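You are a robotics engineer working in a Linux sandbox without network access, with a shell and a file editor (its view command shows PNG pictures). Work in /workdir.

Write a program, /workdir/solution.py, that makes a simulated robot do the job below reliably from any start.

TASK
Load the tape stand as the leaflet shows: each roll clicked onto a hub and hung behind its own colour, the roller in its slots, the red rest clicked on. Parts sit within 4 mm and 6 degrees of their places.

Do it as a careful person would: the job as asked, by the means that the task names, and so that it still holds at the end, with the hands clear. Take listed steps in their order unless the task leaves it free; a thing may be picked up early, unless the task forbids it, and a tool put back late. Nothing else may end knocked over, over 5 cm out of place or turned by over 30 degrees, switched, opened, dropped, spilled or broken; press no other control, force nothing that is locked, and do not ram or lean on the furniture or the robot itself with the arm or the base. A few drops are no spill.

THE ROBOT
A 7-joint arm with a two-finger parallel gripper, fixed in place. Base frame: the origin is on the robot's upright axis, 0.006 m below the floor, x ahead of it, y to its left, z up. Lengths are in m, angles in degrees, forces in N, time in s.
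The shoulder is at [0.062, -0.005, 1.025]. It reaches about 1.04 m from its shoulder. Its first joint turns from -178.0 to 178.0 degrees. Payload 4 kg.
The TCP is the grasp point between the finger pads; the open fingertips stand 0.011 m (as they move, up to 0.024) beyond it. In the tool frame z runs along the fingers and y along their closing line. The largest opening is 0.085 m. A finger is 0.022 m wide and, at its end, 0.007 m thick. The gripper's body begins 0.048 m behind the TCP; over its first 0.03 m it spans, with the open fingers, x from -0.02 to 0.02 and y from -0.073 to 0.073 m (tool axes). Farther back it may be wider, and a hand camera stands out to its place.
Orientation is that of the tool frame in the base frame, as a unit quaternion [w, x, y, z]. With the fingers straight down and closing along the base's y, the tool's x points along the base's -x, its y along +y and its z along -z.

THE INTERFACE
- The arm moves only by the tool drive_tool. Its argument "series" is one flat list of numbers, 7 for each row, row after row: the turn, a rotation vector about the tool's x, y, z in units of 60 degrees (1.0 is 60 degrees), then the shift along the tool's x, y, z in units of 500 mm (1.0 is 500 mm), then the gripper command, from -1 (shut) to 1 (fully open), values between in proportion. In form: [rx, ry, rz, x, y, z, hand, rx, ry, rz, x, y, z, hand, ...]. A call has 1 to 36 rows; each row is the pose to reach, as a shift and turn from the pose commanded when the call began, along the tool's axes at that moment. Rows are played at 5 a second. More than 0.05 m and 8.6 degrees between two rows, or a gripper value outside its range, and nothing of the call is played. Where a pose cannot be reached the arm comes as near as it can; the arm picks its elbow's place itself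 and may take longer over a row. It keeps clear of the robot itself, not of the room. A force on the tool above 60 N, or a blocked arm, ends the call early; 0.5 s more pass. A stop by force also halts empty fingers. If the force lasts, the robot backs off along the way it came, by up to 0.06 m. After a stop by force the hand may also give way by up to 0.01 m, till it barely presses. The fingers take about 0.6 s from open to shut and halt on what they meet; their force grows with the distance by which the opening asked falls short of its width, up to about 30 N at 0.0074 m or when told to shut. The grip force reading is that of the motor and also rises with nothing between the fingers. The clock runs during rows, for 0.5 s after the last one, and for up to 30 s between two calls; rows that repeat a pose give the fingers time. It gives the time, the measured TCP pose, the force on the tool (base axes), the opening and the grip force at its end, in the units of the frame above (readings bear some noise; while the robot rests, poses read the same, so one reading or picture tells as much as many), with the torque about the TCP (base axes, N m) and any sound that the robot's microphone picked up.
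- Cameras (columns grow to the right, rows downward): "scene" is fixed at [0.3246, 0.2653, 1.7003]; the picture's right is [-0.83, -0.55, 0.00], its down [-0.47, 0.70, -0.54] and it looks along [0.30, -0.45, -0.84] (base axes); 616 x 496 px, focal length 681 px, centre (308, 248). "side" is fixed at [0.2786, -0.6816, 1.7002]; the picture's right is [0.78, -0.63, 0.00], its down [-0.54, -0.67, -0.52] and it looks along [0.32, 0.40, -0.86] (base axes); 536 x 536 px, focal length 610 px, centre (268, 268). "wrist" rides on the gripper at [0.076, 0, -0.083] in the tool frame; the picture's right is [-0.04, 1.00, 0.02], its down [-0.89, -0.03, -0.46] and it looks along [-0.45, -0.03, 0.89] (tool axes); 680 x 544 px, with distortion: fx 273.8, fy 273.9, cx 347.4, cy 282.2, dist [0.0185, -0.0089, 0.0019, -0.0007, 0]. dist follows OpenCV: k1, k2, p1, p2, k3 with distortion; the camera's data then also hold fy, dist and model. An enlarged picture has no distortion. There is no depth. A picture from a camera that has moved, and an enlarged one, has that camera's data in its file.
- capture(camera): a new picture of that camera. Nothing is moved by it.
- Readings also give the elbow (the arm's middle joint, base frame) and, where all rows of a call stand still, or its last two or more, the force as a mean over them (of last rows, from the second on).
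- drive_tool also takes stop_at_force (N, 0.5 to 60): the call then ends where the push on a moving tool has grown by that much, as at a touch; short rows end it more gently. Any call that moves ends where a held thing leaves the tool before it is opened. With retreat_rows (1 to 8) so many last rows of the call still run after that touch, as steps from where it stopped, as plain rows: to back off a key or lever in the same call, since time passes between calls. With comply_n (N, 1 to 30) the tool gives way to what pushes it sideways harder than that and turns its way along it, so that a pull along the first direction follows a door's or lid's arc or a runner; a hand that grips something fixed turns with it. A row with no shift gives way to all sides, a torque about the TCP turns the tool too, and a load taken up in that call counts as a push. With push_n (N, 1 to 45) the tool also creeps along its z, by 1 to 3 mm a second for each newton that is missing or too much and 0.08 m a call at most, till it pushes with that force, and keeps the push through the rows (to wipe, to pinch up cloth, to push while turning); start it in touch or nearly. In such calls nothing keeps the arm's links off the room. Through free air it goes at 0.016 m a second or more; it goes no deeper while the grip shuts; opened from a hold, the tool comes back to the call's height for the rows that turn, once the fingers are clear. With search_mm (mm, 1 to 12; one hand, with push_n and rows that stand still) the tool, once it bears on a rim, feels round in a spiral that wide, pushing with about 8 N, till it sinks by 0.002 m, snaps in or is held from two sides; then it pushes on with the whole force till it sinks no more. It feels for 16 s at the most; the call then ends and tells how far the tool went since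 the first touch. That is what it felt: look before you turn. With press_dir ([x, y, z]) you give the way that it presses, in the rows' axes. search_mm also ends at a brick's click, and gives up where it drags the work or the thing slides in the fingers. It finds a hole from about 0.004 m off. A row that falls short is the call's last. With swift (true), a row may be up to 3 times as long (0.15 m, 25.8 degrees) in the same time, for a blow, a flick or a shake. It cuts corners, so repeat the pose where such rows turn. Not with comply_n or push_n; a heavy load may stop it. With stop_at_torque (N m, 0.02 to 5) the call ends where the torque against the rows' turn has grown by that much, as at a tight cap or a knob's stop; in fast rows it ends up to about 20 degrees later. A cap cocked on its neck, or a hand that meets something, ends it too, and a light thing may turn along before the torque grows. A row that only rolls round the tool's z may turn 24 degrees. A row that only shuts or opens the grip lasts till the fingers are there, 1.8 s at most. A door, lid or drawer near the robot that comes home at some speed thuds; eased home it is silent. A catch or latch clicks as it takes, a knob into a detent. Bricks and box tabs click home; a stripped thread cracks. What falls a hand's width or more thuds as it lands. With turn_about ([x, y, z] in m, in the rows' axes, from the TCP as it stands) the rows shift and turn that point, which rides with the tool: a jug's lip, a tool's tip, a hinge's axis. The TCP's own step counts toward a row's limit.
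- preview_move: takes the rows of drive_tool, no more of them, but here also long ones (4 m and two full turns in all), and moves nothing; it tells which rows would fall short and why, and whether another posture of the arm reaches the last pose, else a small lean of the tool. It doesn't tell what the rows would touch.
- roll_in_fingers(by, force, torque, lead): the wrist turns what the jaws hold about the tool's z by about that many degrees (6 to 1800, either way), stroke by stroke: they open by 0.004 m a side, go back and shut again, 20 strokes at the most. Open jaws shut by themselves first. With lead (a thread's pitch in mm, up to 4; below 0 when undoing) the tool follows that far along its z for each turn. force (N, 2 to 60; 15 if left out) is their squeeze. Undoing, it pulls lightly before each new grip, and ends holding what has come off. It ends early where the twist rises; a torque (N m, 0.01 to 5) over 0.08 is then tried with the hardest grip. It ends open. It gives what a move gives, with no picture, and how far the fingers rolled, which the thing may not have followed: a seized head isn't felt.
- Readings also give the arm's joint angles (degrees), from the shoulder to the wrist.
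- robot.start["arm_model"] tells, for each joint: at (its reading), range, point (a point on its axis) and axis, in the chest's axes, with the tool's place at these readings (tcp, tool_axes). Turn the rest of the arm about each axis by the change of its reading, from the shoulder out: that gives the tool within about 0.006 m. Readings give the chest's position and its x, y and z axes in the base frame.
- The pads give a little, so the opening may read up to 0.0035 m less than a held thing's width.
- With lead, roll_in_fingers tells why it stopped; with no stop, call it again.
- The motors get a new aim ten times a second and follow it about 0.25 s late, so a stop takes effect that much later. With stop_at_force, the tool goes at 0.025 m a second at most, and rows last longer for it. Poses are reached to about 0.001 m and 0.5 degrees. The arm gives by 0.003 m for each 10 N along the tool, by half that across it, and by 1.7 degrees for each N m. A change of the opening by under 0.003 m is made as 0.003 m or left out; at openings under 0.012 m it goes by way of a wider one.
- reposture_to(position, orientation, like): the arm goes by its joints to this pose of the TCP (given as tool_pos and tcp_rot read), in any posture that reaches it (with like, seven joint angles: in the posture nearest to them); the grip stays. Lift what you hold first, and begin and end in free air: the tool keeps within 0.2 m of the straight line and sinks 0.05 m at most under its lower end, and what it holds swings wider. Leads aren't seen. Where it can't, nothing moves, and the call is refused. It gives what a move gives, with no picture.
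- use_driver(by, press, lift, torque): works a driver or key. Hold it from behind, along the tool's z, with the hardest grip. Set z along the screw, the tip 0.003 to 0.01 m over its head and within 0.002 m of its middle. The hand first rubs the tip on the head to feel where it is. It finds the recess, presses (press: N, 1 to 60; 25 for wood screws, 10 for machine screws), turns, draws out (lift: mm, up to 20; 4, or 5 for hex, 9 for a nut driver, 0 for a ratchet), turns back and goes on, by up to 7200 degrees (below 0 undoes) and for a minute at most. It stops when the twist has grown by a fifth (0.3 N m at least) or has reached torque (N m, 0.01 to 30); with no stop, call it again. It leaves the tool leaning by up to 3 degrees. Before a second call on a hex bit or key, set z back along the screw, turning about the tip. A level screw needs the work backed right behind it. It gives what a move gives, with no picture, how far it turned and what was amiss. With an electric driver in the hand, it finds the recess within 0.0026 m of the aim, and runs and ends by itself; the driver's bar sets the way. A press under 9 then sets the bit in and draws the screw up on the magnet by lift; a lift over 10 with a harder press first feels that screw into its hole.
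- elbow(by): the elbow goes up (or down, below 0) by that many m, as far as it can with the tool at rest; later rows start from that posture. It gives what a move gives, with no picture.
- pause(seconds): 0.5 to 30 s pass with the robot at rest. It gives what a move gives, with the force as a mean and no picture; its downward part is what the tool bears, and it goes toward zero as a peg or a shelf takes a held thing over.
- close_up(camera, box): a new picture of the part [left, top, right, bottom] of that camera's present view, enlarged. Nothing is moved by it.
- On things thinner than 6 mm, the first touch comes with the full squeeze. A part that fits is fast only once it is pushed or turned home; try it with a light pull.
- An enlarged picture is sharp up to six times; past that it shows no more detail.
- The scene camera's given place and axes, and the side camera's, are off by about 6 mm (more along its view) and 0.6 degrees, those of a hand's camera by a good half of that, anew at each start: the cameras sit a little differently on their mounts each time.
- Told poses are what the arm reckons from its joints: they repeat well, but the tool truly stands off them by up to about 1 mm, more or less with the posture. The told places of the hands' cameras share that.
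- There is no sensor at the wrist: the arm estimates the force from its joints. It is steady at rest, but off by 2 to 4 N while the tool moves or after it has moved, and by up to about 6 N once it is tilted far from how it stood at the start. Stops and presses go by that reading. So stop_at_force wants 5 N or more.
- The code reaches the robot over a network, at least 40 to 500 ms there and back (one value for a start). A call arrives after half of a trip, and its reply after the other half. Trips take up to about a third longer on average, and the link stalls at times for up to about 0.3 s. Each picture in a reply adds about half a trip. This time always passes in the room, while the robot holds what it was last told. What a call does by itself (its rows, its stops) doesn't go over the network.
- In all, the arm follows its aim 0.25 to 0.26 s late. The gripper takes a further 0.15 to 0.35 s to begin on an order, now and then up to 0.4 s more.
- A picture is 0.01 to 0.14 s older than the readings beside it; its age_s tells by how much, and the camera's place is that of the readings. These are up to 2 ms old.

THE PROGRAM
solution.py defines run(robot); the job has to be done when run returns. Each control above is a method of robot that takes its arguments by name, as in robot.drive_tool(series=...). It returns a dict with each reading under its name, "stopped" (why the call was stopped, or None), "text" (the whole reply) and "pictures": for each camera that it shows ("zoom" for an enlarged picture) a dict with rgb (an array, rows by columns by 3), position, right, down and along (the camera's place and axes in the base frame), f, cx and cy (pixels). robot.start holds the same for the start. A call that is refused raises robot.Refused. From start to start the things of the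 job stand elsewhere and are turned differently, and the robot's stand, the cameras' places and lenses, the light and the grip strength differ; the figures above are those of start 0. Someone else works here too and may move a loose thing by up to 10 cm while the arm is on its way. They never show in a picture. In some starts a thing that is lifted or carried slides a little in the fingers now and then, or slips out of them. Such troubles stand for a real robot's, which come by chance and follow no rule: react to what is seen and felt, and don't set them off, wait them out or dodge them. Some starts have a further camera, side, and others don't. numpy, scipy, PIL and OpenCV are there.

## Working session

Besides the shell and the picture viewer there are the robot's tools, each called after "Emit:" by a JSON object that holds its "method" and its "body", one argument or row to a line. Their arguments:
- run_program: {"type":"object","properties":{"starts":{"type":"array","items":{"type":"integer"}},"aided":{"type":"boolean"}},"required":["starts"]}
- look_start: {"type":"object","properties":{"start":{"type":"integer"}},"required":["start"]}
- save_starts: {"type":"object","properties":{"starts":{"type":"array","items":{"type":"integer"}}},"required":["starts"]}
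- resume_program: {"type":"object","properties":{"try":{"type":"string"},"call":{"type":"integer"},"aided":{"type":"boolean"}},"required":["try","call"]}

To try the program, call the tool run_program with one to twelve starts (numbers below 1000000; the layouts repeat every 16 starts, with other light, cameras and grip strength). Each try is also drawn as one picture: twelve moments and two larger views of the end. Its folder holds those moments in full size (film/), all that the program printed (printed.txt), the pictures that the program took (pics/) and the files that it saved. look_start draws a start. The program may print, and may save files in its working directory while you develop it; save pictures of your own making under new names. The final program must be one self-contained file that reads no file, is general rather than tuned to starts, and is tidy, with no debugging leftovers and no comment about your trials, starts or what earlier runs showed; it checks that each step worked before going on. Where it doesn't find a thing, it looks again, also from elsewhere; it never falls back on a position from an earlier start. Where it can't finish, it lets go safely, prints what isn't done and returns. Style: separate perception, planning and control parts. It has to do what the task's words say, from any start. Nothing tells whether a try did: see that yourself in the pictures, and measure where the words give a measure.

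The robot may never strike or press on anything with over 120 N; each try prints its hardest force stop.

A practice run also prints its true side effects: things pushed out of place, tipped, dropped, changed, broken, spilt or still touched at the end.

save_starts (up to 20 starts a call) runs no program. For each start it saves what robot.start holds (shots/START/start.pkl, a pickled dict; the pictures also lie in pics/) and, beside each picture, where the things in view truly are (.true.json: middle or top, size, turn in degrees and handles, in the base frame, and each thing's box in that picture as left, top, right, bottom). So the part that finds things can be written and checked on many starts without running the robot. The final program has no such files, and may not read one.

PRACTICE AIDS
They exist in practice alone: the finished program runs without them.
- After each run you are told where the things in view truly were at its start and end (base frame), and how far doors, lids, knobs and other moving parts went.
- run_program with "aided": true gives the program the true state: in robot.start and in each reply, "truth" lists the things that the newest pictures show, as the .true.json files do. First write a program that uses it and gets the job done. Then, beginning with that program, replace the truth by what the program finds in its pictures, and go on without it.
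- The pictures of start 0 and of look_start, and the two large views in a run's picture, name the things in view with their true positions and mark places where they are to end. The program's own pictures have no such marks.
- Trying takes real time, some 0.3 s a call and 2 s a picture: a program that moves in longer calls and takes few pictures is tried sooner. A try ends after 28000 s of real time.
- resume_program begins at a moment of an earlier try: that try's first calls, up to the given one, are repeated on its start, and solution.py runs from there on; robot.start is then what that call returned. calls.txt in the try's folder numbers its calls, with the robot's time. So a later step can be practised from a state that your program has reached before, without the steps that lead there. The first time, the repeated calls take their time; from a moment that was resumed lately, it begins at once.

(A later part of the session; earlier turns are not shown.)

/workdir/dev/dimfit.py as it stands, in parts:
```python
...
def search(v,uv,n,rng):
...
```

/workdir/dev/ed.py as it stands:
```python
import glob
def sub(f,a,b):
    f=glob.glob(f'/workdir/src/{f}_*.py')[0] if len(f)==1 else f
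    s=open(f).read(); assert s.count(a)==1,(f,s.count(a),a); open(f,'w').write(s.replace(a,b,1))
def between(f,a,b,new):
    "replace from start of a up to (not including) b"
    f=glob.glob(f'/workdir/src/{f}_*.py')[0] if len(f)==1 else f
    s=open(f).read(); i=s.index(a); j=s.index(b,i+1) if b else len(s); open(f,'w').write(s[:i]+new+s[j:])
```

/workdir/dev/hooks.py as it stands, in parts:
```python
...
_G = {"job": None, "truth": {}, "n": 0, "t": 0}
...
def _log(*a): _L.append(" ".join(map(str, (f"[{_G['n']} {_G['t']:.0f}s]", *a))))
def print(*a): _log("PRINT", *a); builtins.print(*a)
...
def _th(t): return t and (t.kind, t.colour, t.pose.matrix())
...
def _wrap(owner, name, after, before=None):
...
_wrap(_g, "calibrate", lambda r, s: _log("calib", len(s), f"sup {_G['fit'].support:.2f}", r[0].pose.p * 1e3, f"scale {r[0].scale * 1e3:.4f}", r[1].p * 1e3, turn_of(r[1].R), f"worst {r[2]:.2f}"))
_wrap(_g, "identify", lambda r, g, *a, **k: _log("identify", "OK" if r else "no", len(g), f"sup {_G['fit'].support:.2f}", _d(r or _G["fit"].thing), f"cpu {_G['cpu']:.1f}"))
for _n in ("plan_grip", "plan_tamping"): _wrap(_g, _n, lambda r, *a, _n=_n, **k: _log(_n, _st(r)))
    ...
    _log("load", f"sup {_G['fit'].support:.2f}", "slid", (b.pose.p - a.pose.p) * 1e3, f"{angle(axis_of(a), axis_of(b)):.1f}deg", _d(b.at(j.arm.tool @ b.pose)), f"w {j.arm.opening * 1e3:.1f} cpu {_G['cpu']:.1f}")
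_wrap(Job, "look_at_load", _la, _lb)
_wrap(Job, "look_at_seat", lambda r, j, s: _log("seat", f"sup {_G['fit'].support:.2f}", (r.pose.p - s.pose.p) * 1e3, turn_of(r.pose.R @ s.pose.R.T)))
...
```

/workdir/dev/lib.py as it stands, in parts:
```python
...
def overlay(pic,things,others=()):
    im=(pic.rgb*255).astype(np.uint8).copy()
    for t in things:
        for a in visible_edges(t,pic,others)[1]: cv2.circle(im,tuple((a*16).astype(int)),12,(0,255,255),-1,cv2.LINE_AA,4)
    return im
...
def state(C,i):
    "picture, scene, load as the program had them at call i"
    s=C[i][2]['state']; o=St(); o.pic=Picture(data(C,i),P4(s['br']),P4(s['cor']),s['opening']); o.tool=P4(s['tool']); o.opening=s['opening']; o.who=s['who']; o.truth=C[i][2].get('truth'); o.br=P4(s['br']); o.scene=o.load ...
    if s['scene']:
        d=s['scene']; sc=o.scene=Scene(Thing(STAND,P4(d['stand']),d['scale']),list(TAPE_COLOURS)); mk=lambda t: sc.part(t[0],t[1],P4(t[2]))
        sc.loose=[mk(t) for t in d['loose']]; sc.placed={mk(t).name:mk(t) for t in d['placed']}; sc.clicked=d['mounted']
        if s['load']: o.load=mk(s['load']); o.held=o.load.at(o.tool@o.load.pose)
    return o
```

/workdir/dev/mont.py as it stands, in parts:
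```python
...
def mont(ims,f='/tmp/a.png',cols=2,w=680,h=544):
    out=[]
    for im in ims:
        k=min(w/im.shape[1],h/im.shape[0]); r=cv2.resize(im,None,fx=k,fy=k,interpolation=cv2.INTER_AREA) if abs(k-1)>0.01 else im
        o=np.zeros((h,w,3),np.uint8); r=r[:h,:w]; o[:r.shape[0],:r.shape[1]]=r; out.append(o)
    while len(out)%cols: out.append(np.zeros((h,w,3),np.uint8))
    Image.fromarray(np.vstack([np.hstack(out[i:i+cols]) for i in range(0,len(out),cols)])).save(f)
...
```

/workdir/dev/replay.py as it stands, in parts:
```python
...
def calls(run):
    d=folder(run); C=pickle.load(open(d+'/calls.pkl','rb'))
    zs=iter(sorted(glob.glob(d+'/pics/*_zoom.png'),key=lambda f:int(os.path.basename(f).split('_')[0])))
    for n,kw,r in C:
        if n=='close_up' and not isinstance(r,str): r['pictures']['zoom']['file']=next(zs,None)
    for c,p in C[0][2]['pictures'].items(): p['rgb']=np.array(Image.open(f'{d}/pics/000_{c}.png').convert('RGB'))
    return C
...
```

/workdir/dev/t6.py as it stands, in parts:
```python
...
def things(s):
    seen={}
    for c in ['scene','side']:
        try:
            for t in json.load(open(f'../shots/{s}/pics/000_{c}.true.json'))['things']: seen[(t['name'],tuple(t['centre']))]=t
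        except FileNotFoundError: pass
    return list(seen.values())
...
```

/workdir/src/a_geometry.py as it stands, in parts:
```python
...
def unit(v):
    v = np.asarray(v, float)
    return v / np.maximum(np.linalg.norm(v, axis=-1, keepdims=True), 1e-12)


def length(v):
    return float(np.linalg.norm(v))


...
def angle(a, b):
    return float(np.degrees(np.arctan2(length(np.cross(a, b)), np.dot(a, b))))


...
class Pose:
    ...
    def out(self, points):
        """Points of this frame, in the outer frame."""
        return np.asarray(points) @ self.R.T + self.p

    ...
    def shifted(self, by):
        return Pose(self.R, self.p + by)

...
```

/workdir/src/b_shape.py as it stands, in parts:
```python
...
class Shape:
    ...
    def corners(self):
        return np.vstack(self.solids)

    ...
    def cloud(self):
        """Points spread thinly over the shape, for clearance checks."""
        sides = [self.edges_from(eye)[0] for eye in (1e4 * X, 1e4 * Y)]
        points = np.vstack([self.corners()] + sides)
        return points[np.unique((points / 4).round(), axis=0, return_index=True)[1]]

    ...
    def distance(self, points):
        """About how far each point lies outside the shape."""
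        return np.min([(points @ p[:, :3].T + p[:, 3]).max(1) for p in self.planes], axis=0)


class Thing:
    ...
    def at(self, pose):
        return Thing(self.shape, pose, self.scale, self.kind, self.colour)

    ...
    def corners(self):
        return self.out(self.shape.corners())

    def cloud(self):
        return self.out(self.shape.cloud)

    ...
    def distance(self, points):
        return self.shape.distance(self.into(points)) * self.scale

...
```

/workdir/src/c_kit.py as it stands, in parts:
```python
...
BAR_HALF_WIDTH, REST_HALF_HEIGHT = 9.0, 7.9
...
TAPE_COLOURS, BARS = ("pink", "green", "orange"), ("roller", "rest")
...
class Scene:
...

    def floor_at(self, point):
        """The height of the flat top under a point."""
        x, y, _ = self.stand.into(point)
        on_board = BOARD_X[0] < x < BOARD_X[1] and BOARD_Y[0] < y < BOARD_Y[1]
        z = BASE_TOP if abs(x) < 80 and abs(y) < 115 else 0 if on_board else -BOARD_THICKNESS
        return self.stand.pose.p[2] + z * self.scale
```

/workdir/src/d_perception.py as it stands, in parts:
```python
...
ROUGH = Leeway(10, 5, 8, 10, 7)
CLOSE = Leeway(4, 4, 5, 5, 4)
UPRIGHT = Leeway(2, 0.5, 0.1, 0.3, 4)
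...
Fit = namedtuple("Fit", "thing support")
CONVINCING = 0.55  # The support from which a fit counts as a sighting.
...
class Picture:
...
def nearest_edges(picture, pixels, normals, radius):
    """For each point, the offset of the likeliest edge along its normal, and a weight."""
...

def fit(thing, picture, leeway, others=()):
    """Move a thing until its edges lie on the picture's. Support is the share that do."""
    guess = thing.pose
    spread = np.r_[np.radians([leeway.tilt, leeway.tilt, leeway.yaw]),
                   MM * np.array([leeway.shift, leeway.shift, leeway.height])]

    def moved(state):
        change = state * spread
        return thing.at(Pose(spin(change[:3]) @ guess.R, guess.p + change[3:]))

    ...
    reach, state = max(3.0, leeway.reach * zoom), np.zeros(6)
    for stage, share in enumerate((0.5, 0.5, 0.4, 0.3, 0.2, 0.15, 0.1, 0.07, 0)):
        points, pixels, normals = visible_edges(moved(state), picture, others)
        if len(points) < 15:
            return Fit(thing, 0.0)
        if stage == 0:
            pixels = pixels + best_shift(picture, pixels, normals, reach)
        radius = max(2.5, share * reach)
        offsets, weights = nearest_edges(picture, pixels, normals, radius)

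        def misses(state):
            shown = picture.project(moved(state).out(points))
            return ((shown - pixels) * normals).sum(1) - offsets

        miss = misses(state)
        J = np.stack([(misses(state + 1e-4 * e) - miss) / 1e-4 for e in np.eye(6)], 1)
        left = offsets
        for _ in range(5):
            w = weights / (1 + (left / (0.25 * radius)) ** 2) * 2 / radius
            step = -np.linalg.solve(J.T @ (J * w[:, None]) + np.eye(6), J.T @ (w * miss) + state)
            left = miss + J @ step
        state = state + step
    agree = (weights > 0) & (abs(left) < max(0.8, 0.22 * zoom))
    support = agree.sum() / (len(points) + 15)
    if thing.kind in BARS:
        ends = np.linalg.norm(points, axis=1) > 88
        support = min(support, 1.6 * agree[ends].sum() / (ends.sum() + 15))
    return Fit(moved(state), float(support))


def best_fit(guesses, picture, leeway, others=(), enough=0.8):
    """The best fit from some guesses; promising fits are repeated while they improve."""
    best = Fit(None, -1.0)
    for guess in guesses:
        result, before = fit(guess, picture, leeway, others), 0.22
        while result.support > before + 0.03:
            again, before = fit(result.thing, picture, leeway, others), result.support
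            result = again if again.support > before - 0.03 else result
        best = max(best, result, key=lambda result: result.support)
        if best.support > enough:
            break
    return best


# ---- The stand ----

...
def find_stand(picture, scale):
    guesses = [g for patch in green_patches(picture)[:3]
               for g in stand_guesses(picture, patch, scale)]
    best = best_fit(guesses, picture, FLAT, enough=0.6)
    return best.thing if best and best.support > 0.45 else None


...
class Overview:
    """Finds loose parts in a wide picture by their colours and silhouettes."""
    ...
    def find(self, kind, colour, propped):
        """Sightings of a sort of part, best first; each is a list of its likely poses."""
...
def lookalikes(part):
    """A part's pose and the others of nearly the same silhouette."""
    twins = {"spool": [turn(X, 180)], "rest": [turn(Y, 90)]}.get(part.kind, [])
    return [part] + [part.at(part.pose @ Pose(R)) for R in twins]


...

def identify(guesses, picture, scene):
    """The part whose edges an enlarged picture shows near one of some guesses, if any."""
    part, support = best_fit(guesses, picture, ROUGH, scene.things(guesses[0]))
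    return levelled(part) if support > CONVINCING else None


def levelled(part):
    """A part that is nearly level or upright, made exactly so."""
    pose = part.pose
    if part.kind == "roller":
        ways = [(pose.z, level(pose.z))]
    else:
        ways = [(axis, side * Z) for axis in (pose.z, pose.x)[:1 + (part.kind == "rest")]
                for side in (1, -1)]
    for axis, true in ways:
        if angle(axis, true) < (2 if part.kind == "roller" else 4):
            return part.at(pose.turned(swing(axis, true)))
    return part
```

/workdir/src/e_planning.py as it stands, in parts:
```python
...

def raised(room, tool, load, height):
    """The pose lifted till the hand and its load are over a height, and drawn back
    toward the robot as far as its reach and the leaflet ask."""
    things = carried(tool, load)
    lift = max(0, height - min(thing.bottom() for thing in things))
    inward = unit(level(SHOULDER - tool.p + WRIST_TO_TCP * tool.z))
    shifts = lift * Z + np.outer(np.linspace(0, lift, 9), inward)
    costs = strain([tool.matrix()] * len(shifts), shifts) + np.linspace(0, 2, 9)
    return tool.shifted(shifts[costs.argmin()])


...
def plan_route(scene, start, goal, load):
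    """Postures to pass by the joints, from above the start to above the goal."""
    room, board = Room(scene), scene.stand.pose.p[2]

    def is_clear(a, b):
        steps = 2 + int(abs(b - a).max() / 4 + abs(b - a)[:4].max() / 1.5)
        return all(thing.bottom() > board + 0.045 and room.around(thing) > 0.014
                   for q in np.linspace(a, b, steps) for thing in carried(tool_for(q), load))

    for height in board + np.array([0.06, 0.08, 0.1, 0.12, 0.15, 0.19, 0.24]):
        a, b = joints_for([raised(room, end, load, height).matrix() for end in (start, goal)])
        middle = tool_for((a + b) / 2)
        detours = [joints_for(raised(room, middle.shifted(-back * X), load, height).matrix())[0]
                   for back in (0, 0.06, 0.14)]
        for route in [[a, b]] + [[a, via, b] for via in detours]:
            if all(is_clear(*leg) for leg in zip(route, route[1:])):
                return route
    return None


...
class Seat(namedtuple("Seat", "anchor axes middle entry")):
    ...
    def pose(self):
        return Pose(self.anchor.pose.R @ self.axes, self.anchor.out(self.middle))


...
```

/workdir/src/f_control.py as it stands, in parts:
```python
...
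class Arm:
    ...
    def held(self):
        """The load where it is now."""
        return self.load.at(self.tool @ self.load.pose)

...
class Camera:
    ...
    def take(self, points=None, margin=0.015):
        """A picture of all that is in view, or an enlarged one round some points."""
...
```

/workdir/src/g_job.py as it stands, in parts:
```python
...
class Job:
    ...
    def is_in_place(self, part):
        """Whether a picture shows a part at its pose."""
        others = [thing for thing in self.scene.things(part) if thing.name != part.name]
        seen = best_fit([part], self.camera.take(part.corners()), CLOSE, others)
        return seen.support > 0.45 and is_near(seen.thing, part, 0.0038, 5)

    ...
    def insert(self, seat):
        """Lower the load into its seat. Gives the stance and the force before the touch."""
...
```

```bash
cd /workdir && sed -n 1,104p runs/010_start7/log.txt | grep -n -E "roller|PRINT|NOTE|load" | cut -c1-200; cat runs/010_start7/printed.txt | tail -8; cd dev; cat > /tmp/v.py <<'E'
import sys; sys.path.insert(0,'/workdir/dev')
from lib import *
C=calls('010_start7')
ims=[]
for i in (324,328,296,299):
    s=state(C,i); ims.append((s.pic.rgb*255).astype(np.uint8))
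    print(i,[t for t in s.truth if 'rest' in t['name']])
mont(ims,2)
E
cat mont.py replay.py; python /tmp/v.py
```

```text
12:[32 57s] identify OK 2 sup 0.67 roller/ [-74.3  -1.3  10.5] tilt 90.0 hd 90.4 ERR [ -0.6 280.5  -3.2] Ttilt 90 cpu 0.5
13:[32 57s] surveyed ['pink', 'green', 'orange', 'hub', 'hub', 'hub', 'roller'] cpu 6.2
19:[46 88s] load sup 0.93 slid [ 0.1 -0.5 -0. ] 0.3deg roll/pink [-74.5 362.8  69. ] tilt 0.7 hd -74.0 ERR [0.1 0.7 1.3] Ttilt 1 w 57.0 cpu 0.2
23:[54 99s] load sup 0.91 slid [ 0.4 -0.3  0.2] 0.0deg roll/pink [-47.3 361.5  26.2] tilt 0.4 hd 172.5 ERR [0.3 0.5 1.5] Ttilt 0 w 57.0 cpu 0.2
24:[59 105s] NOTE drive_tool ['heard: snap'] F [-2.6, -1.3, 16.5] w 0.057
31:[78 140s] load sup 0.89 slid [-0.6 -0.5  1.5] 0.7deg spool/pink [ 42.8  65.6 100.3] tilt 90.3 hd -91.0 ERR [0.7 0.1 0.5] Ttilt 90 w 56.3 cpu 0.3
35:[86 152s] load sup 0.93 slid [-0.  -0.1 -0.1] 0.1deg spool/pink [42.9 64.1 56.1] tilt 89.9 hd -89.8 ERR [ 0.8 -0.4  1.4] Ttilt 90 w 56.3 cpu 0.3
43:[102 178s] NOTE drive_tool ['stopped in row 3: the held thing left the tool; the commanded pose is '] F [1.5, 0.7, -0.1] w 0.0
44:[102 178s] PRINT Trying again: the green slipped out of the fingers.
47:[107 183s] surveyed ['orange', 'hub', 'hub', 'roller', 'green'] cpu 0.6
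53:[121 206s] load sup 0.92 slid [ 0.1 -0.7 -0. ] 0.0deg roll/green [-75.  277.   69.3] tilt 0.1 hd -79.9 ERR [-0.2  0.1  1.5] Ttilt 0 w 57.0 cpu 0.2
57:[129 218s] load sup 0.92 slid [0.  0.  0.2] 0.1deg roll/green [-46.9 276.8  26. ] tilt 0.4 hd 163.2 ERR [0.8 1.  1.3] Ttilt 0 w 57.0 cpu 0.2
58:[133 223s] NOTE drive_tool ['heard: snap'] F [-3.6, -0.5, 15.6] w 0.057
65:[148 250s] NOTE drive_tool ['stopped in row 5: the held thing left the tool; the commanded pose is '] F [2.4, 3.8, 2.2] w 0.0448
66:[148 250s] PRINT Trying again: the green slipped out of the fingers.
69:[154 261s] surveyed ['orange', 'hub', 'roller', 'green'] cpu 0.8
75:[170 295s] load sup 0.90 slid [ 0.5 -0.4  0.9] 0.0deg spool/green [ 42.4   0.5 100.1] tilt 90.1 hd -90.0 ERR [ 1.  -0.8  1.3] Ttilt 90 w 56.0 cpu 0.3
79:[178 306s] load sup 0.92 slid [ 0.  -0.   0.1] 0.3deg spool/green [42.9  0.5 55.9] tilt 89.8 hd -89.7 ERR [ 0.5 -0.8  1.1] Ttilt 90 w 56.0 cpu 0.3
87:[197 336s] load sup 0.92 slid [-0.3 -0.1 -0. ] 0.2deg roll/orange [-76.  191.   68.5] tilt 0.4 hd 140.5 ERR [0.9 0.4 0.7] Ttilt 0 w 57.0 cpu 0.2
91:[205 348s] load sup 0.93 slid [ 0.1 -0.3  0.1] 0.1deg roll/orange [-46.1 191.2  26.2] tilt 0.3 hd -108.5 ERR [0.7 0.6 1.5] Ttilt 0 w 57.0 cpu 0.2
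92:[209 352s] NOTE drive_tool ['heard: snap'] F [-1.1, 0.2, 15.2] w 0.057
99:[228 389s] load sup 0.90 slid [-3.1 -0.5  2.2] 0.4deg spool/orange [ 43.5 -60.3 100.6] tilt 90.2 hd -89.9 ERR [ 0.8 -0.5  0.9] Ttilt 90 w 57.0 cpu 0.3
103:[236 400s] load sup 0.92 slid [-0.2 -0.1  0.4] 0.2deg spool/orange [ 43.6 -63.6  56.1] tilt 90.0 hd -90.1 ERR [ 0.7 -0.8  1.3] Ttilt 90 w 57.0 cpu 0.2
Trying again: the rest could not go to its seat as it lay.
Trying again: the rest could not go to its seat as it lay.
Trying again: the rest could not go to its seat as it lay.
Trying again: the rest could not go to its seat as it lay.
Trying again: the rest could not go to its seat as it lay.
Trying again: the rest could not go to its seat as it lay.
Trying again: the rest could not go to its seat as it lay.
Not done: rest.
import pickle,numpy as np,sys,glob,cv2
from PIL import Image
def mont(ims,f='/tmp/a.png',cols=2,w=680,h=544):
    out=[]
    for im in ims:
        k=min(w/im.shape[1],h/im.shape[0]); r=cv2.resize(im,None,fx=k,fy=k,interpolation=cv2.INTER_AREA) if abs(k-1)>0.01 else im
        o=np.zeros((h,w,3),np.uint8); r=r[:h,:w]; o[:r.shape[0],:r.shape[1]]=r; out.append(o)
    while len(out)%cols: out.append(np.zeros((h,w,3),np.uint8))
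    Image.fromarray(np.vstack([np.hstack(out[i:i+cols]) for i in range(0,len(out),cols)])).save(f)
if __name__=='__main__':
    P=pickle.load(open(glob.glob(f'/workdir/runs/{sys.argv[1]}*/pics.pkl')[0],'rb'))
    n=sys.argv[3:]
    if len(n)<=4: mont([P[k]['rgb'] for k in n],sys.argv[2])
    else: mont([P[k]['rgb'] for k in n],sys.argv[2],3,500,400)
"""replay(run, upto): re-run the try's own program on its recorded replies up to a call; gives its namespace and job."""
import pickle,glob,sys,numpy as np,os,io,contextlib
from PIL import Image
class Stop(BaseException): pass
class Refused(Exception): pass
def folder(run): return glob.glob(f'/workdir/runs/{run}')[0]
def calls(run):
    d=folder(run); C=pickle.load(open(d+'/calls.pkl','rb'))
    zs=iter(sorted(glob.glob(d+'/pics/*_zoom.png'),key=lambda f:int(os.path.basename(f).split('_')[0])))
    for n,kw,r in C:
        if n=='close_up' and not isinstance(r,str): r['pictures']['zoom']['file']=next(zs,None)
    for c,p in C[0][2]['pictures'].items(): p['rgb']=np.array(Image.open(f'{d}/pics/000_{c}.png').convert('RGB'))
    return C
def data(C,i):
    p=dict(C[i][2]['pictures']['zoom']); p['rgb']=np.array(Image.open(p['file']).convert('RGB')); return p
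324 [{'name': 'red tape rest', 'centre': [0.487, -0.311, 0.774], 'size': [0.213, 0.018, 0.016], 'yaw': -172.0, 'tilt': 91, 'foot_top_z': [0.754, 0.793]}]
328 [{'name': 'red tape rest', 'centre': [0.487, -0.311, 0.774], 'size': [0.213, 0.018, 0.016], 'yaw': -172.0, 'tilt': 91, 'foot_top_z': [0.754, 0.793]}]
296 [{'name': 'red tape rest', 'centre': [0.692, -0.431, 0.774], 'size': [0.213, 0.018, 0.016], 'yaw': 103.0, 'tilt': 0, 'foot_top_z': [0.766, 0.782]}]
299 [{'name': 'red tape rest', 'centre': [0.692, -0.431, 0.774], 'size': [0.213, 0.018, 0.016], 'yaw': 103.0, 'tilt': 0, 'foot_top_z': [0.766, 0.782]}]Traceback (most recent call last):
    format = EXTENSION[ext]
             ~~~~~~~~~^^^^^
KeyError: ''

The above exception was the direct cause of the following exception:

Traceback (most recent call last):
  File "/tmp/v.py", line 8, in <module>
    mont(ims,2)
    ~~~~^^^^^^^
  File "/workdir/dev/mont.py", line 9, in mont
    Image.fromarray(np.vstack([np.hstack(out[i:i+cols]) for i in range(0,len(out),cols)])).save(f)
    ~~~~~~~~~~~~~~~~~~~~~~~~~~~~~~~~~~~~~~~~~~~~~~~~~~~~~~~~~~~~~~~~~~~~~~~~~~~~~~~~~~~~~~~~~~~^^^
ValueError: unknown file extension: 
```

```bash
cd /workdir/dev; cat > /tmp/v.py <<'E'
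import sys; sys.path.insert(0,'/workdir/dev')
from lib import *
C=calls('010_start7')
ims=[]
for i in (323,324,32,243,245,299):
    s=state(C,i); ims.append((s.pic.rgb*255).astype(np.uint8))
mont(ims,cols=3,w=560,h=448)
E
python /tmp/v.py
```

```text
(no output)
```

View /tmp/a.png

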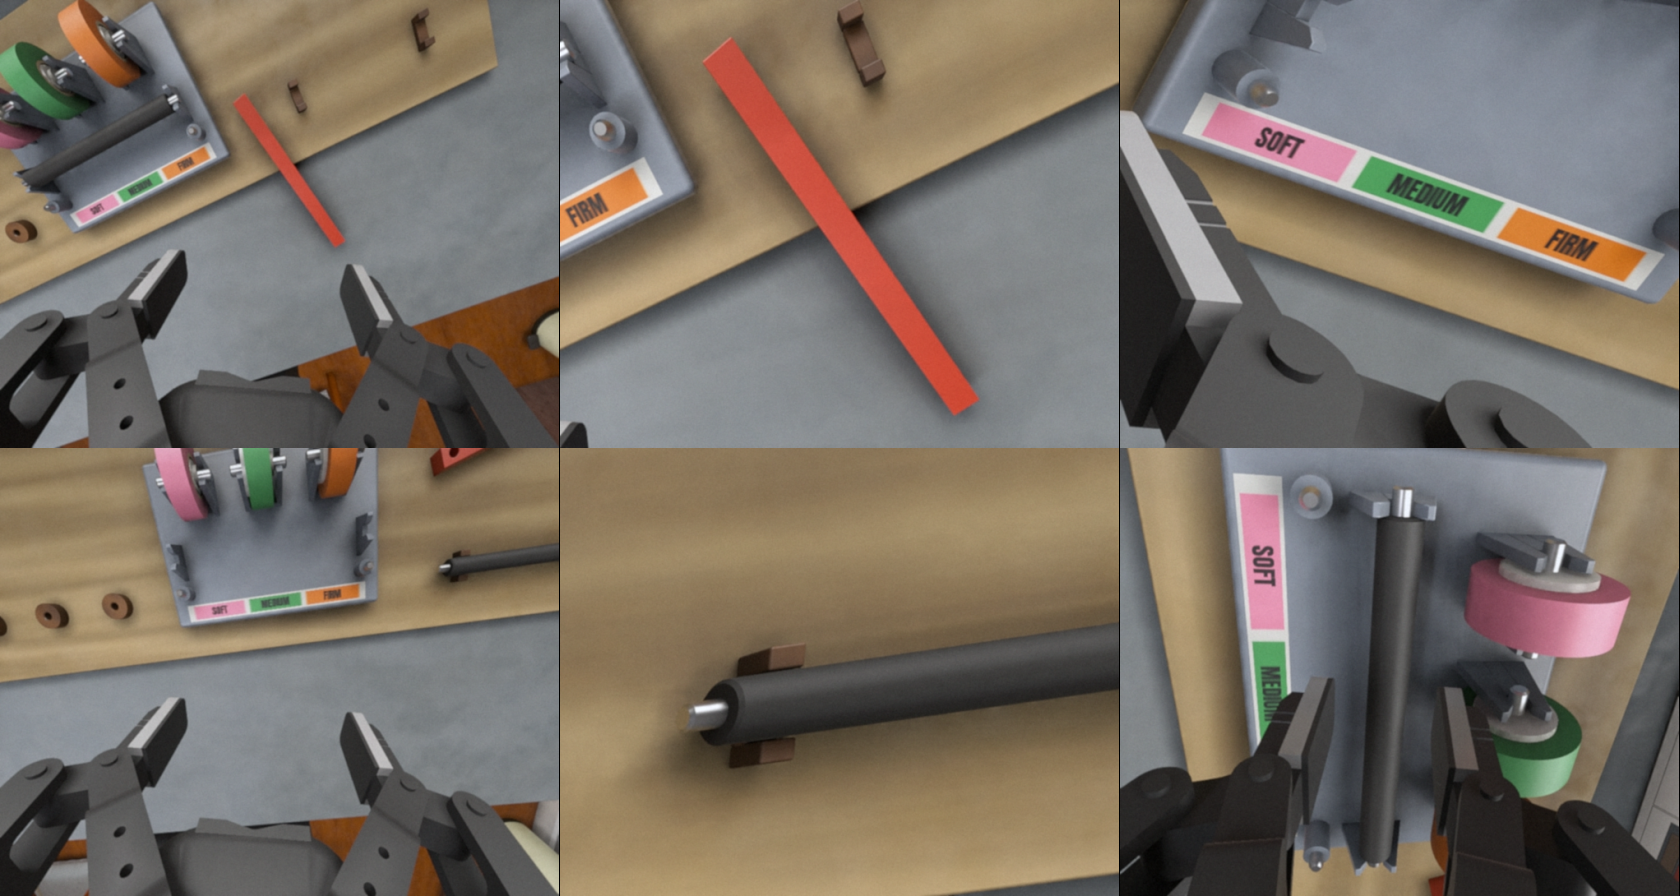

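```bash
cd /workdir/dev; cat > /tmp/v.py <<'E'
import sys; sys.path.insert(0,'/workdir/dev')
from lib import *
C=calls('010_start7')
r=C[324][2]; print([k for k in r]); print(r['text'][:400])
for i in (101,102,147,148,317,318,319):
    r=C[i][2]; print(i,C[i][0],r['t'],r['tool_pos'],r['grip_width'],r['stopped'])
E
python /tmp/v.py; cd ..; for d in runs/0{08,09,10}_*; do echo $d $(grep -c "left the tool" $d/log.txt) $(awk '/ load sup/{gsub(/[\[\]]/," "); for(i=1;i<=NF;i++) if($i=="slid"){m=sqrt($(i+1)^2+$(i+2)^2+$(i+3)^2); if(m>3.5) printf "%.0f ", m}}' $d/log.txt); done
```

```text
['stopped', 'text', '2.39 times; it has an f, cx and cy of its own', 'truth', 'pictures', 'state']
2.39 times; it has an f, cx and cy of its own
101 drive_tool 176.2 [0.7416, 0.2254, 0.8216] 0.0573 None
102 drive_tool 178.0 [0.741, 0.2249, 0.8704] 0.0 stopped in row 3: the held thing left the tool; the commanded pose is now the measured one
147 drive_tool 248.3 [0.6069, 0.1399, 0.8284] 0.056 None
148 drive_tool 249.9 [0.6071, 0.1396, 0.8981] 0.0448 stopped in row 5: the held thing left the tool; the commanded pose is now the measured one
317 drive_tool 581.1 [0.697, -0.4435, 0.8766] 0.0179 None
318 reposture_to 584.5 [0.621, -0.3777, 0.89] 0.0179 None
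319 reposture_to 587.3 [0.5355, -0.3019, 0.8994] 0.0 the held thing left the tool; the commanded pose is now the measured one
runs/008_start2
runs/009_start0 0 17
runs/009_start11 0 9 7
runs/009_start12 0 8
runs/009_start3 0
runs/009_start4 1 7
runs/009_start8 0
runs/010_start0 1 19
runs/010_start1 0
runs/010_start10 0
runs/010_start13 0 6
runs/010_start14 0 4
runs/010_start15 0
runs/010_start3 0
runs/010_start5 0
runs/010_start6 0
runs/010_start7 3 4
runs/010_start9 0grep: runs/008_start2/log.txt: No such file or directory
awk: fatal: cannot open file `runs/008_start2/log.txt' for reading: No such file or directory
```

```bash
cd /workdir/dev; cat > /tmp/e.py <<'E'
import sys; sys.path.insert(0,'/workdir/dev')
from ed import *
sub('d','''    support = agree.sum() / (len(points) + 15)
    if thing.kind in BARS:
        ends = np.linalg.norm(points, axis=1) > 88
        support = min(support, 1.6 * agree[ends].sum() / (ends.sum() + 15))
    return Fit(moved(state), float(support))
''','''    support = agree.sum() / (len(points) + 15)
    if thing.kind in BARS:
        ends = marks_an_end(thing.kind, points)
        support = min(support, 1.6 * agree[ends].sum() / (ends.sum() + 10))
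    return Fit(moved(state), float(support))
''')
sub('d','''def fit(thing, picture''','''def marks_an_end(kind, points):
    """Which edge points of a bar tell its place along its length."""
    x, y, z = abs(points).T
    return z > 88 if kind == "roller" else (y > 106.7) | (x < BAR_HALF_WIDTH - 1)


def fit(thing, picture''')
between('d','def best_fit','# ---- The stand','''def best_fit(guesses, picture, leeway, others=(), enough=0.8, possible=bool):
    """The best possible fit from some guesses, of which the earlier ones are likelier.
    Promising fits are repeated while they improve."""
    best = Fit(None, -1.0)
    for guess in guesses:
        result, before = fit(guess, picture, leeway, others), 0.22
        while result.support > before + 0.03:
            again, before = fit(result.thing, picture, leeway, others), result.support
            result = again if again.support > before - 0.03 else result
        if result.support > best.support + 0.02 and possible(result.thing):
            best = result
        if best.support > enough:
            break
    return best


''')
between('d','def identify','def levelled','''def identify(guesses, picture, scene):
    """The part whose edges an enlarged picture shows near one of some guesses, if any."""
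    part, support = best_fit(guesses, picture, ROUGH, scene.things(guesses[0]),
                             possible=lambda part: scene.sinking(part) < 0.005)
    if support < CONVINCING:
        return None
    part, sight = levelled(part), picture.camera.p - part.pose.p
    return part.at(part.pose.shifted(scene.sinking(part) * sight / sight[2]))


''')
sub('d','''    return best.thing if best and best.support > 0.45''','''    return best.thing if best.support > 0.45''')
sub('c','''    def floor_at(self''','''    def sinking(self, part):
        """How deep a part at its pose would reach into the ground."""
        return max(0, -self.ground.distance(part.cloud()).min())

    def floor_at(self''')
sub('g','''        seen = best_fit([part], self.camera.take(part.corners()), CLOSE, others)
''','''        picture = self.camera.take(part.corners())
        seen = max((best_fit([part], picture, leeway, others) for leeway in (UPRIGHT, CLOSE)),
                   key=lambda seen: seen.support)
''')
sub('e','def raised(room, tool','def raised(tool')
sub('e','raised(room, end','raised(end')
sub('e','raised(room, middle','raised(middle')
sub('e','''    toward the robot as far as its reach and the leaflet ask."""''','''    toward the robot as far as its reach asks."""''')
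sub('/workdir/dev/hooks.py','''_wrap(_g, "identify", lambda r, g, *a, **k: _log(''','''_wrap(_g, "identify", lambda r, g, *a, **k: _G["job"].robot.calls[-1][2]["state"].update(guesses=[_th(t) for t in g], found=_th(r)) or _log(''')
sub('/workdir/dev/lib.py','''        if s['load']:''','''        o.guesses=[mk(t) for t in s.get('guesses',[])]; o.found=s.get('found') and mk(s['found'])
        if s['load']:''')
E
python /tmp/e.py; cat > /tmp/v.py <<'E'
import sys; sys.path.insert(0,'/workdir/dev')
from lib import *
C=calls('010_start7')
for w,z,name in ((323,324,'rest'),(327,328,'rest'),(336,337,'rest'),(267,269,'rest'),(267,268,'roller')):
    s=state(C,w); S=Overview(s.pic,s.scene).find(name,None,True)
    s=state(C,z); t=time.time()
    p=identify(S[0],s.pic,s.scene)
    T=[t for t in s.truth if name in t['name']][0]
    print(z,p and ((p.pose.p-T['centre'])*1e3,angle(p.pose.z,Z),fit(p,s.pic,CLOSE,s.scene.things(p)).support),time.time()-t)
    print([round(best_fit([g],s.pic,ROUGH,s.scene.things()).support,2) for g in S[0]])
# loads of bars
import glob,os
for d in sorted(glob.glob('/workdir/runs/010_*')):
    C=calls(os.path.basename(d)); out=[]
    for i,c in enumerate(C):
        if c[0]=='close_up' and 'look_at_load' in c[2]['state']['who'] and c[2]['state']['load'][0] in BARS:
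            s=state(C,i); out.append(f"{s.held.kind[:3]} {best_fit([s.held],s.pic,CLOSE,s.scene.things()).support:.2f}")
    print(d[-8:],out)
E
python /tmp/v.py
```

```text
324 (array([4.9499, 1.4826, 7.5694]), 89.64071850559793, 0.9123809523809524) 0.6024179458618164
[0.6, 0.91, 0.6, 0.91, 0.52, 0.93, 0.6, 0.9, 0.61, 0.91, 0.61, 0.93, 0.59, 0.92, 0.27, 0.91, 0.58, 0.89, 0.66, 0.9, 0.6, 0.93, 0.66, 0.93]
328 (array([3.9671, 1.0507, 7.2428]), 88.52171604142833, 0.9123809523809524) 0.4900987148284912
[0.58, 0.91, 0.58, 0.92, 0.6, 0.84, 0.58, 0.86, 0.61, 0.94, 0.47, 0.93, 0.47, 0.93, 0.69, 0.91, 0.55, 0.91, 0.72, 0.91, 0.61, 0.91, 0.61, 0.93]
337 (array([4.356 , 1.3132, 7.3492]), 88.52154304701999, 0.9123809523809524) 0.5596163272857666
[0.61, 0.91, 0.61, 0.91, 0.43, 0.85, 0.58, 0.85, 0.61, 0.91, 0.61, 0.93, 0.61, 0.93, 0.14, 0.91, 0.26, 0.91, 0.18, 0.91, 0.44, 0.91, 0.58, 0.91]
269 (array([-0.0093,  0.533 ,  3.7935]), 7.962599734265582e-17, 0.9547872340425532) 0.25284814834594727
[0.95, 0.91, 0.96, 0.91, 0.96, 0.91, 0.96, 0.9, 0.95, 0.93, 0.96, 0.59, 0.96, 0.92, 0.95, 0.92, 0.96, 0.93, 0.96, 0.61, 0.53, 0.93, 0.96, 0.81]
268 (array([-1.064 , -0.8378,  0.7277]), 90.0, 0.8695652173913043) 0.6182351112365723
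[0.63, 0.64, 0.87, 0.53, 0.63, 0.61, 0.64, 0.63, 0.55, 0.59, 0.67, 0.69]
0_start0 ['rol 0.85', 'rol 0.80', 'res 0.89', 'res 0.92']
0_start1 ['rol 0.71', 'rol 0.65', 'res 0.91', 'res 0.91']
_start10 ['rol 0.66', 'rol 0.74', 'res 0.91', 'res 0.91']
_start13 ['rol 0.82', 'rol 0.77', 'res 0.72', 'res 0.87', 'res 0.87', 'res 0.90']
_start14 ['rol 0.75', 'rol 0.79', 'res 0.86', 'res 0.86']
_start15 ['rol 0.79', 'rol 0.83', 'res 0.88', 'res 0.92']
0_start3 ['rol 0.82', 'rol 0.80', 'res 0.91', 'res 0.94']
0_start5 ['rol 0.79', 'rol 0.78', 'res 0.82', 'res 0.83']
0_start6 ['rol 0.81', 'rol 0.54', 'rol 0.72', 'rol 0.59', 'res 0.94', 'res 0.94']
0_start7 ['rol 0.73', 'rol 0.65']
0_start9 ['rol 0.68', 'rol 0.77', 'res 0.89', 'res 0.91']
```

```bash
cd /workdir/dev; cat > /tmp/v.py <<'E'
import sys; sys.path.insert(0,'/workdir/dev')
from lib import *
import glob,os,re
for d in sorted(glob.glob('/workdir/runs/010_*')):
    C=calls(os.path.basename(d)); sz={}
    for i,c in enumerate(C):
        if c[0]=='close_up':
            last=c[2]['state']
            for t in c[2].get('truth') or []: sz.setdefault(t['name'],t['size'])
    k=last['scene']['scale']
    errs=[re.search(r'ERR (\[.*?\])',l).group(1) for l in open(d+'/log.txt') if 'identify OK' in l and 'rest/' in l][:3]
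    print(d[-8:],round(k*1e3,4),[(n[-6:],round(max(s)/k,1)) for n,s in sz.items() if 'rest' in n or 'roller' in n or 'stand' in n],errs)
C=calls('010_start7'); s=state(C,323); S=Overview(s.pic,s.scene).find('rest',None,True); s=state(C,324); p=identify(S[0],s.pic,s.scene)
mont([overlay(s.pic,[p])],cols=1,w=900,h=720)
E
python /tmp/v.py
```

```text
0_start0 0.8725 [('roller', np.float64(201.7)), ('e rest', np.float64(213.2)), ('d base', np.float64(231.5)), (' board', np.float64(845.8)), ('eaflet', np.float64(419.5))] ['[ 0.8 -0.9  0.7]', '[1.1 1.8 4. ]', '[-0.   0.2  0.3]']
0_start1 0.9839 [('roller', np.float64(201.2)), ('e rest', np.float64(213.4)), ('d base', np.float64(231.7)), (' board', np.float64(845.7)), ('eaflet', np.float64(476.7))] ['[ 0.1 -0.9 -0.1]', '[0.4 1.1 2. ]']
_start10 0.9266 [('roller', np.float64(201.8)), ('e rest', np.float64(213.7)), ('d base', np.float64(232.0)), (' board', np.float64(846.1)), ('eaflet', np.float64(419.8))] ['[-0.5 -0.3 -0. ]', '[0.3 1.2 0.2]', '[ 0.   0.5 -0.1]']
_start13 0.8787 [('roller', np.float64(201.4)), ('e rest', np.float64(213.9)), ('d base', np.float64(231.0)), (' board', np.float64(845.5)), ('eaflet', np.float64(424.5))] ['[ 1.3 -0.7 -0.9]', '[ 1.  -0.7 -2.5]']
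_start14 1.0173 [('roller', np.float64(201.5)), ('e rest', np.float64(213.3)), ('d base', np.float64(232.0)), (' board', np.float64(845.3)), ('eaflet', np.float64(466.9))] ['[-0.1 -1.3 -0.2]', '[ 2.8  1.4 -1.7]', '[ 2.2 -0.8 -1.1]']
_start15 0.9941 [('roller', np.float64(201.2)), ('e rest', np.float64(213.3)), ('d base', np.float64(231.4)), (' board', np.float64(846.0)), ('eaflet', np.float64(453.7))] ['[ 0.6  0.2 -2.7]', '[ 0.2 -0.6 -0. ]']
0_start3 0.8655 [('roller', np.float64(201.0)), ('e rest', np.float64(213.8)), ('d base', np.float64(232.2)), (' board', np.float64(846.9)), ('eaflet', np.float64(492.2))] ['[ 0.1 -0.5  0.4]', '[0.3 0.4 0.2]', '[-0.1 -0.6  0.4]']
0_start5 1.0122 [('roller', np.float64(201.5)), ('e rest', np.float64(213.4)), ('d base', np.float64(231.2)), (' board', np.float64(845.7)), ('eaflet', np.float64(412.0))] ['[ 1.  -0.4  2.7]', '[-0.3  1.2  2.9]']
0_start6 0.9145 [('roller', np.float64(201.2)), ('e rest', np.float64(214.3)), ('d base', np.float64(231.8)), (' board', np.float64(847.5)), ('eaflet', np.float64(453.8))] ['[0.4 0.2 0.8]', '[-0.8  0.3  0.5]']
0_start7 0.997 [('roller', np.float64(201.6)), ('e rest', np.float64(213.6)), ('d base', np.float64(231.7)), (' board', np.float64(846.6)), ('eaflet', np.float64(442.3))] ['[-0.   0.5  3.8]', '[1.5 1.2 3. ]', '[  8.5   1.1 -26.7]']
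0_start9 0.8945 [('roller', np.float64(201.2)), ('e rest', np.float64(213.5)), ('d base', np.float64(232.5)), (' board', np.float64(847.4)), ('eaflet', np.float64(412.5))] ['[ 0.7 -0.3  0.4]', '[-0.6 -0.4  1.3]', '[-1.8 -0.7  1.3]']
```

View /tmp/a.png

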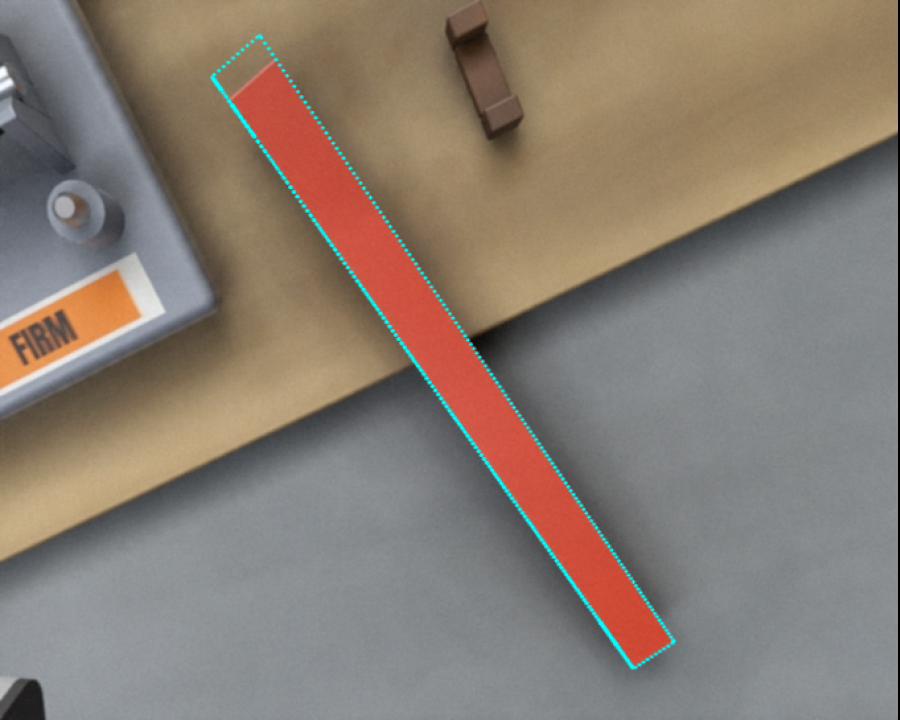

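```bash
cd /workdir/dev; cat > /tmp/e.py <<'E'
import sys; sys.path.insert(0,'/workdir/dev')
from ed import *
sub('d','''    if thing.kind in BARS:
        ends = marks_an_end(thing.kind, points)
        support = min(support, 1.6 * agree[ends].sum() / (ends.sum() + 10))
''','''    if thing.kind in BARS:
        support = min(support, 1.6 * agree[ends != 0].sum() / (abs(ends).sum() + 10),
                      *(0.6 + agree[ends == end].mean() for end in (1, -1) if end in ends))
''')
between('d','def marks_an_end','def fit(thing','''def bar_ends(kind, points):
    """1 or -1 for the edge points that tell where either end of a bar is, else 0."""
    x, y, z = points.T
    if kind == "rest":
        return np.sign(y) * ((abs(y) > 106.7) | (abs(x) < BAR_HALF_WIDTH - 1))
    return np.sign(z) * (abs(z) > 88) * (kind == "roller")


''')
sub('d','''        offsets, weights = nearest_edges(picture, pixels, normals, radius)
''','''        offsets, weights = nearest_edges(picture, pixels, normals, radius)
        ends = bar_ends(thing.kind, points)
        weights = weights * (1 + 4 * abs(ends))
''')
between('d','def identify','def levelled','''def identify(guesses, picture, scene):
    """The part whose edges an enlarged picture shows near one of some guesses, if any."""
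    def best_of(guesses):
        return best_fit(guesses, picture, ROUGH, scene.things(guesses[0]),
                        possible=lambda part: scene.sinking(part) < 0.005)

    def evidence(seen):
        holes_up = seen.thing and seen.thing.kind == "rest" and abs(seen.thing.pose.z[2]) > 0.7
        return seen.support + 0.2 * bool(holes_up) * (seen.support > 0.75)

    seen = best_of(guesses)
    if seen.support < CONVINCING:
        return None
    part = levelled(max(seen, *(best_of([twin]) for twin in lookalikes(seen.thing)),
                        key=evidence).thing)
    sight = picture.camera.p - part.pose.p
    return part.at(part.pose.shifted(scene.sinking(part) * sight / sight[2]))


''')
E
python /tmp/e.py; cat > /tmp/v.py <<'E'
import sys; sys.path.insert(0,'/workdir/dev')
from lib import *
C=calls('010_start7')
for w,z,name in ((323,324,'rest'),(327,328,'rest'),(336,337,'rest'),(267,269,'rest'),(267,268,'roller')):
    s=state(C,w); S=Overview(s.pic,s.scene).find(name,None,True)
    s=state(C,z); t=time.time()
    p=identify(S[0],s.pic,s.scene)
    T=[t for t in s.truth if name in t['name']][0]
    print(z,p and ((p.pose.p-T['centre'])*1e3,angle(p.pose.z,Z),fit(p,s.pic,CLOSE,s.scene.things(p)).support),time.time()-t)
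    print([round(best_fit([g],s.pic,ROUGH,s.scene.things()).support,2) for g in S[0]])
# loads of bars
import glob,os
for d in sorted(glob.glob('/workdir/runs/010_*')):
    C=calls(os.path.basename(d)); out=[]
    for i,c in enumerate(C):
        if c[0]=='close_up' and 'look_at_load' in c[2]['state']['who'] and c[2]['state']['load'][0] in BARS:
            s=state(C,i); f=best_fit([s.held],s.pic,CLOSE,s.scene.things()); T=[t for t in s.truth if s.held.kind in t['name']][0]
            out.append(f"{s.held.kind[:3]} {f.support:.2f} {((f.thing.pose.p-T['centre'])*1e3).round()}")
    print(d[-8:],*out)
E
python /tmp/v.py
```

```text
324 (array([6.687 , 1.7021, 8.8811]), 90.0, 0.9028571428571428) 0.9321737289428711
[0.6, 0.9, 0.6, 0.9, 0.5, 0.88, 0.7, 0.89, 0.51, 0.86, 0.45, 0.93, 0.47, 0.93, 0.27, 0.9, 0.24, 0.9, 0.67, 0.89, 0.5, 0.93, 0.53, 0.93]
328 (array([5.3668, 1.1975, 9.0996]), 88.75172040053815, 0.9066666666666666) 0.9946799278259277
[0.6, 0.91, 0.58, 0.91, 0.53, 0.84, 0.6, 0.85, 0.61, 0.95, 0.6, 0.84, 0.6, 0.86, 0.46, 0.91, 0.51, 0.91, 0.46, 0.88, 0.48, 0.91, 0.62, 0.92]
337 (array([4.5819, 1.3351, 7.5716]), 88.5377378025682, 0.9104761904761904) 1.1180241107940674
[0.61, 0.91, 0.6, 0.91, 0.56, 0.84, 0.23, 0.84, 0.6, 0.91, 0.5, 0.94, 0.5, 0.93, 0.2, 0.91, 0.26, 0.91, 0.15, 0.91, 0.44, 0.91, 0.46, 0.91]
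269 (array([0.0789, 0.1239, 3.2152]), 1.2424546798271476e-16, 0.9574468085106383) 0.568199634552002
[0.96, 0.81, 0.96, 0.8, 0.96, 0.8, 0.96, 0.9, 0.96, 0.93, 0.96, 0.7, 0.96, 0.8, 0.96, 0.8, 0.96, 0.93, 0.67, 0.67, 0.59, 0.93, 0.96, 0.8]
268 (array([-0.5916, -2.8583,  4.0267]), 95.64208485867246, 0.788235294117647) 2.324495792388916
[0.79, 0.78, 0.64, 0.61, 0.79, 0.79, 0.57, 0.79, 0.53, 0.49, 0.78, 0.82]
0_start0 rol 0.86 [ 0. -0.  0.] rol 0.81 [-0. -1.  0.] res 0.88 [1. 0. 0.] res 0.92 [0. 1. 2.]
0_start1 rol 0.61 [ 1. -1. -1.] rol 0.15 [0. 2. 1.] res 0.91 [-0. -0.  0.] res 0.91 [ 0. -1.  1.]
_start10 rol 0.68 [ 1.  1. -0.] rol 0.76 [-0.  1. -1.] res 0.91 [0. 1. 1.] res 0.91 [1. 1. 1.]
_start13 rol 0.82 [ 0. -1.  1.] rol 0.83 [ 0. -1.  0.] res 0.73 [ 0. -1. -0.] res 0.67 [-0. -0.  2.] res 0.86 [-0. -0.  1.] res 0.89 [-0. -1.  1.]
_start14 rol 0.72 [-0. -2. -0.] rol 0.81 [-0. -2.  1.] res 0.77 [ 0. -1.  2.] res 0.83 [-0. -0.  2.]
_start15 rol 0.80 [0. 1. 0.] rol 0.85 [1. 1. 0.] res 0.87 [-0.  0.  2.] res 0.92 [ 1. -0.  0.]
0_start3 rol 0.83 [-0. -1. -1.] rol 0.75 [-0. -1.  1.] res 0.94 [-0.  0.  1.] res 0.94 [-0.  0.  2.]
0_start5 rol 0.70 [ 0. -0.  0.] rol 0.79 [-0.  1.  1.] res 0.80 [0. 1. 2.] res 0.81 [1. 1. 2.]
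0_start6 rol 0.83 [ 0.  0. -1.] rol 0.57 [ 0.  1. -0.] rol 0.72 [-0.  1. -2.] rol 0.73 [-0.  1. -1.] res 0.94 [-0.  0.  1.] res 0.94 [1. 0. 1.]
0_start7 rol 0.69 [-0.  0. -2.] rol 0.58 [-1. -3. -3.]
0_start9 rol 0.75 [ 0. -1. -1.] rol 0.78 [-0. -2. -0.] res 0.90 [0. 0. 0.] res 0.91 [0. 0. 3.]
```

```bash
cd /workdir/dev; cat > /tmp/e.py <<'E'
import sys; sys.path.insert(0,'/workdir/dev')
from ed import *
sub('d','''        support = min(support, 1.6 * agree[ends != 0].sum() / (abs(ends).sum() + 10),
                      *(0.6 + agree[ends == end].mean() for end in (1, -1) if end in ends))
''','''        ends = marks_an_end(thing.kind, points)
        support = min(support, 1.6 * agree[ends].sum() / (ends.sum() + 10))
''')
between('d','def bar_ends','def fit(thing','''def marks_an_end(kind, points):
    """Which edge points of a bar tell its place along its length."""
    x, y, z = abs(points).T
    return z > 88 if kind == "roller" else (y > 106.7) | (x < BAR_HALF_WIDTH - 1)


''')
sub('d','''        ends = bar_ends(thing.kind, points)
        weights = weights * (1 + 4 * abs(ends))
''','')
between('d','def identify','def levelled','''def identify(guesses, picture, scene):
    """The part whose edges an enlarged picture shows near one of some guesses, if any."""
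    def best_of(guesses):
        return best_fit(guesses, picture, ROUGH, scene.things(guesses[0]),
                        possible=lambda part: scene.gap_under(part) > -0.005)

    def evidence(seen):
        """The rest's holes speak for its lying upright, however well its side would fit."""
        upright = seen.support > 0.75 and abs(seen.thing.pose.z[2]) > 0.7
        return seen.support + 0.2 * (upright and seen.thing.kind == "rest")

    seen = best_of(guesses)
    if seen.support < CONVINCING:
        return None
    twins = [best_of([twin]) for twin in lookalikes(seen.thing)[1:]]
    return settled(levelled(max([seen] + twins, key=evidence).thing), picture.camera.p, scene)


def settled(part, eye, scene):
    """A part that nearly rests on something, moved along the line of sight till it does."""
    others = np.vstack([thing.cloud() for thing in scene.things(part)])
    gap = min(scene.gap_under(part), max(0, part.distance(others).min()))
    sight = unit(part.pose.p - eye)
    return part.at(part.pose.shifted(gap * sight / abs(sight[2]))) if gap < 0.011 else part


''')
between('c','    def sinking','    def floor_at','''    def gap_under(self, part):
        """A part's room over the ground; below 0 if it would reach into it."""
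        return self.ground.distance(part.cloud()).min()

''')
E
python /tmp/e.py; python /tmp/v.py | grep -v '^\[' 
```

```text
324 (array([4.4184, 1.2764, 1.7933]), 89.64071850559793, 0.9123809523809524) 0.8749725818634033
328 (array([3.8873, 1.0148, 1.9102]), 88.52171604142833, 0.9161904761904762) 0.7827894687652588
337 (array([4.2247, 1.2721, 1.9446]), 88.52154304701999, 0.9161904761904762) 0.7786645889282227
269 (array([ 0.5161, -2.0655,  1.1423]), 7.962599734265582e-17, 0.9575596816976127) 0.3998730182647705
268 (array([-1.064 , -0.8378,  0.7277]), 90.0, 0.8695652173913043) 0.5963187217712402
0_start0 rol 0.85 [ 0. -0.  0.] rol 0.80 [-0. -1.  1.] res 0.89 [1. 1. 0.] res 0.92 [0. 1. 2.]
0_start1 rol 0.71 [ 0. -1.  1.] rol 0.65 [-0.  0.  1.] res 0.91 [-0.  0. -0.] res 0.91 [ 0. -1.  0.]
_start10 rol 0.66 [1. 1. 0.] rol 0.74 [-0.  1. -0.] res 0.91 [0. 1. 0.] res 0.91 [1. 1. 0.]
_start13 rol 0.82 [ 0. -1.  1.] rol 0.77 [ 0. -1.  1.] res 0.72 [0. 1. 3.] res 0.87 [-0. -0.  1.] res 0.87 [-0.  0.  1.] res 0.90 [-0. -1.  1.]
_start14 rol 0.75 [-0. -2.  0.] rol 0.79 [-0. -2.  1.] res 0.86 [-0. -1.  1.] res 0.86 [-0. -0.  2.]
_start15 rol 0.79 [0. 1. 1.] rol 0.83 [1. 1. 0.] res 0.88 [-0.  0.  1.] res 0.92 [ 1. -0.  1.]
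0_start3 rol 0.82 [-0. -1. -1.] rol 0.80 [-0. -1.  1.] res 0.91 [-0.  0.  0.] res 0.94 [-0.  0.  2.]
0_start5 rol 0.79 [0. 0. 1.] rol 0.78 [-0.  1.  1.] res 0.82 [0. 0. 2.] res 0.83 [1. 1. 2.]
0_start6 rol 0.81 [ 0.  0. -0.] rol 0.54 [ 0.  1. -0.] rol 0.72 [-0.  1. -2.] rol 0.59 [-0. -1.  1.] res 0.94 [-0.  0.  0.] res 0.94 [1. 0. 1.]
0_start7 rol 0.73 [-1. -0. -0.] rol 0.65 [-1. -1. -2.]
0_start9 rol 0.68 [ 0. -1. -1.] rol 0.77 [-0. -1. -0.] res 0.89 [0. 1. 0.] res 0.91 [0. 1. 2.]
```

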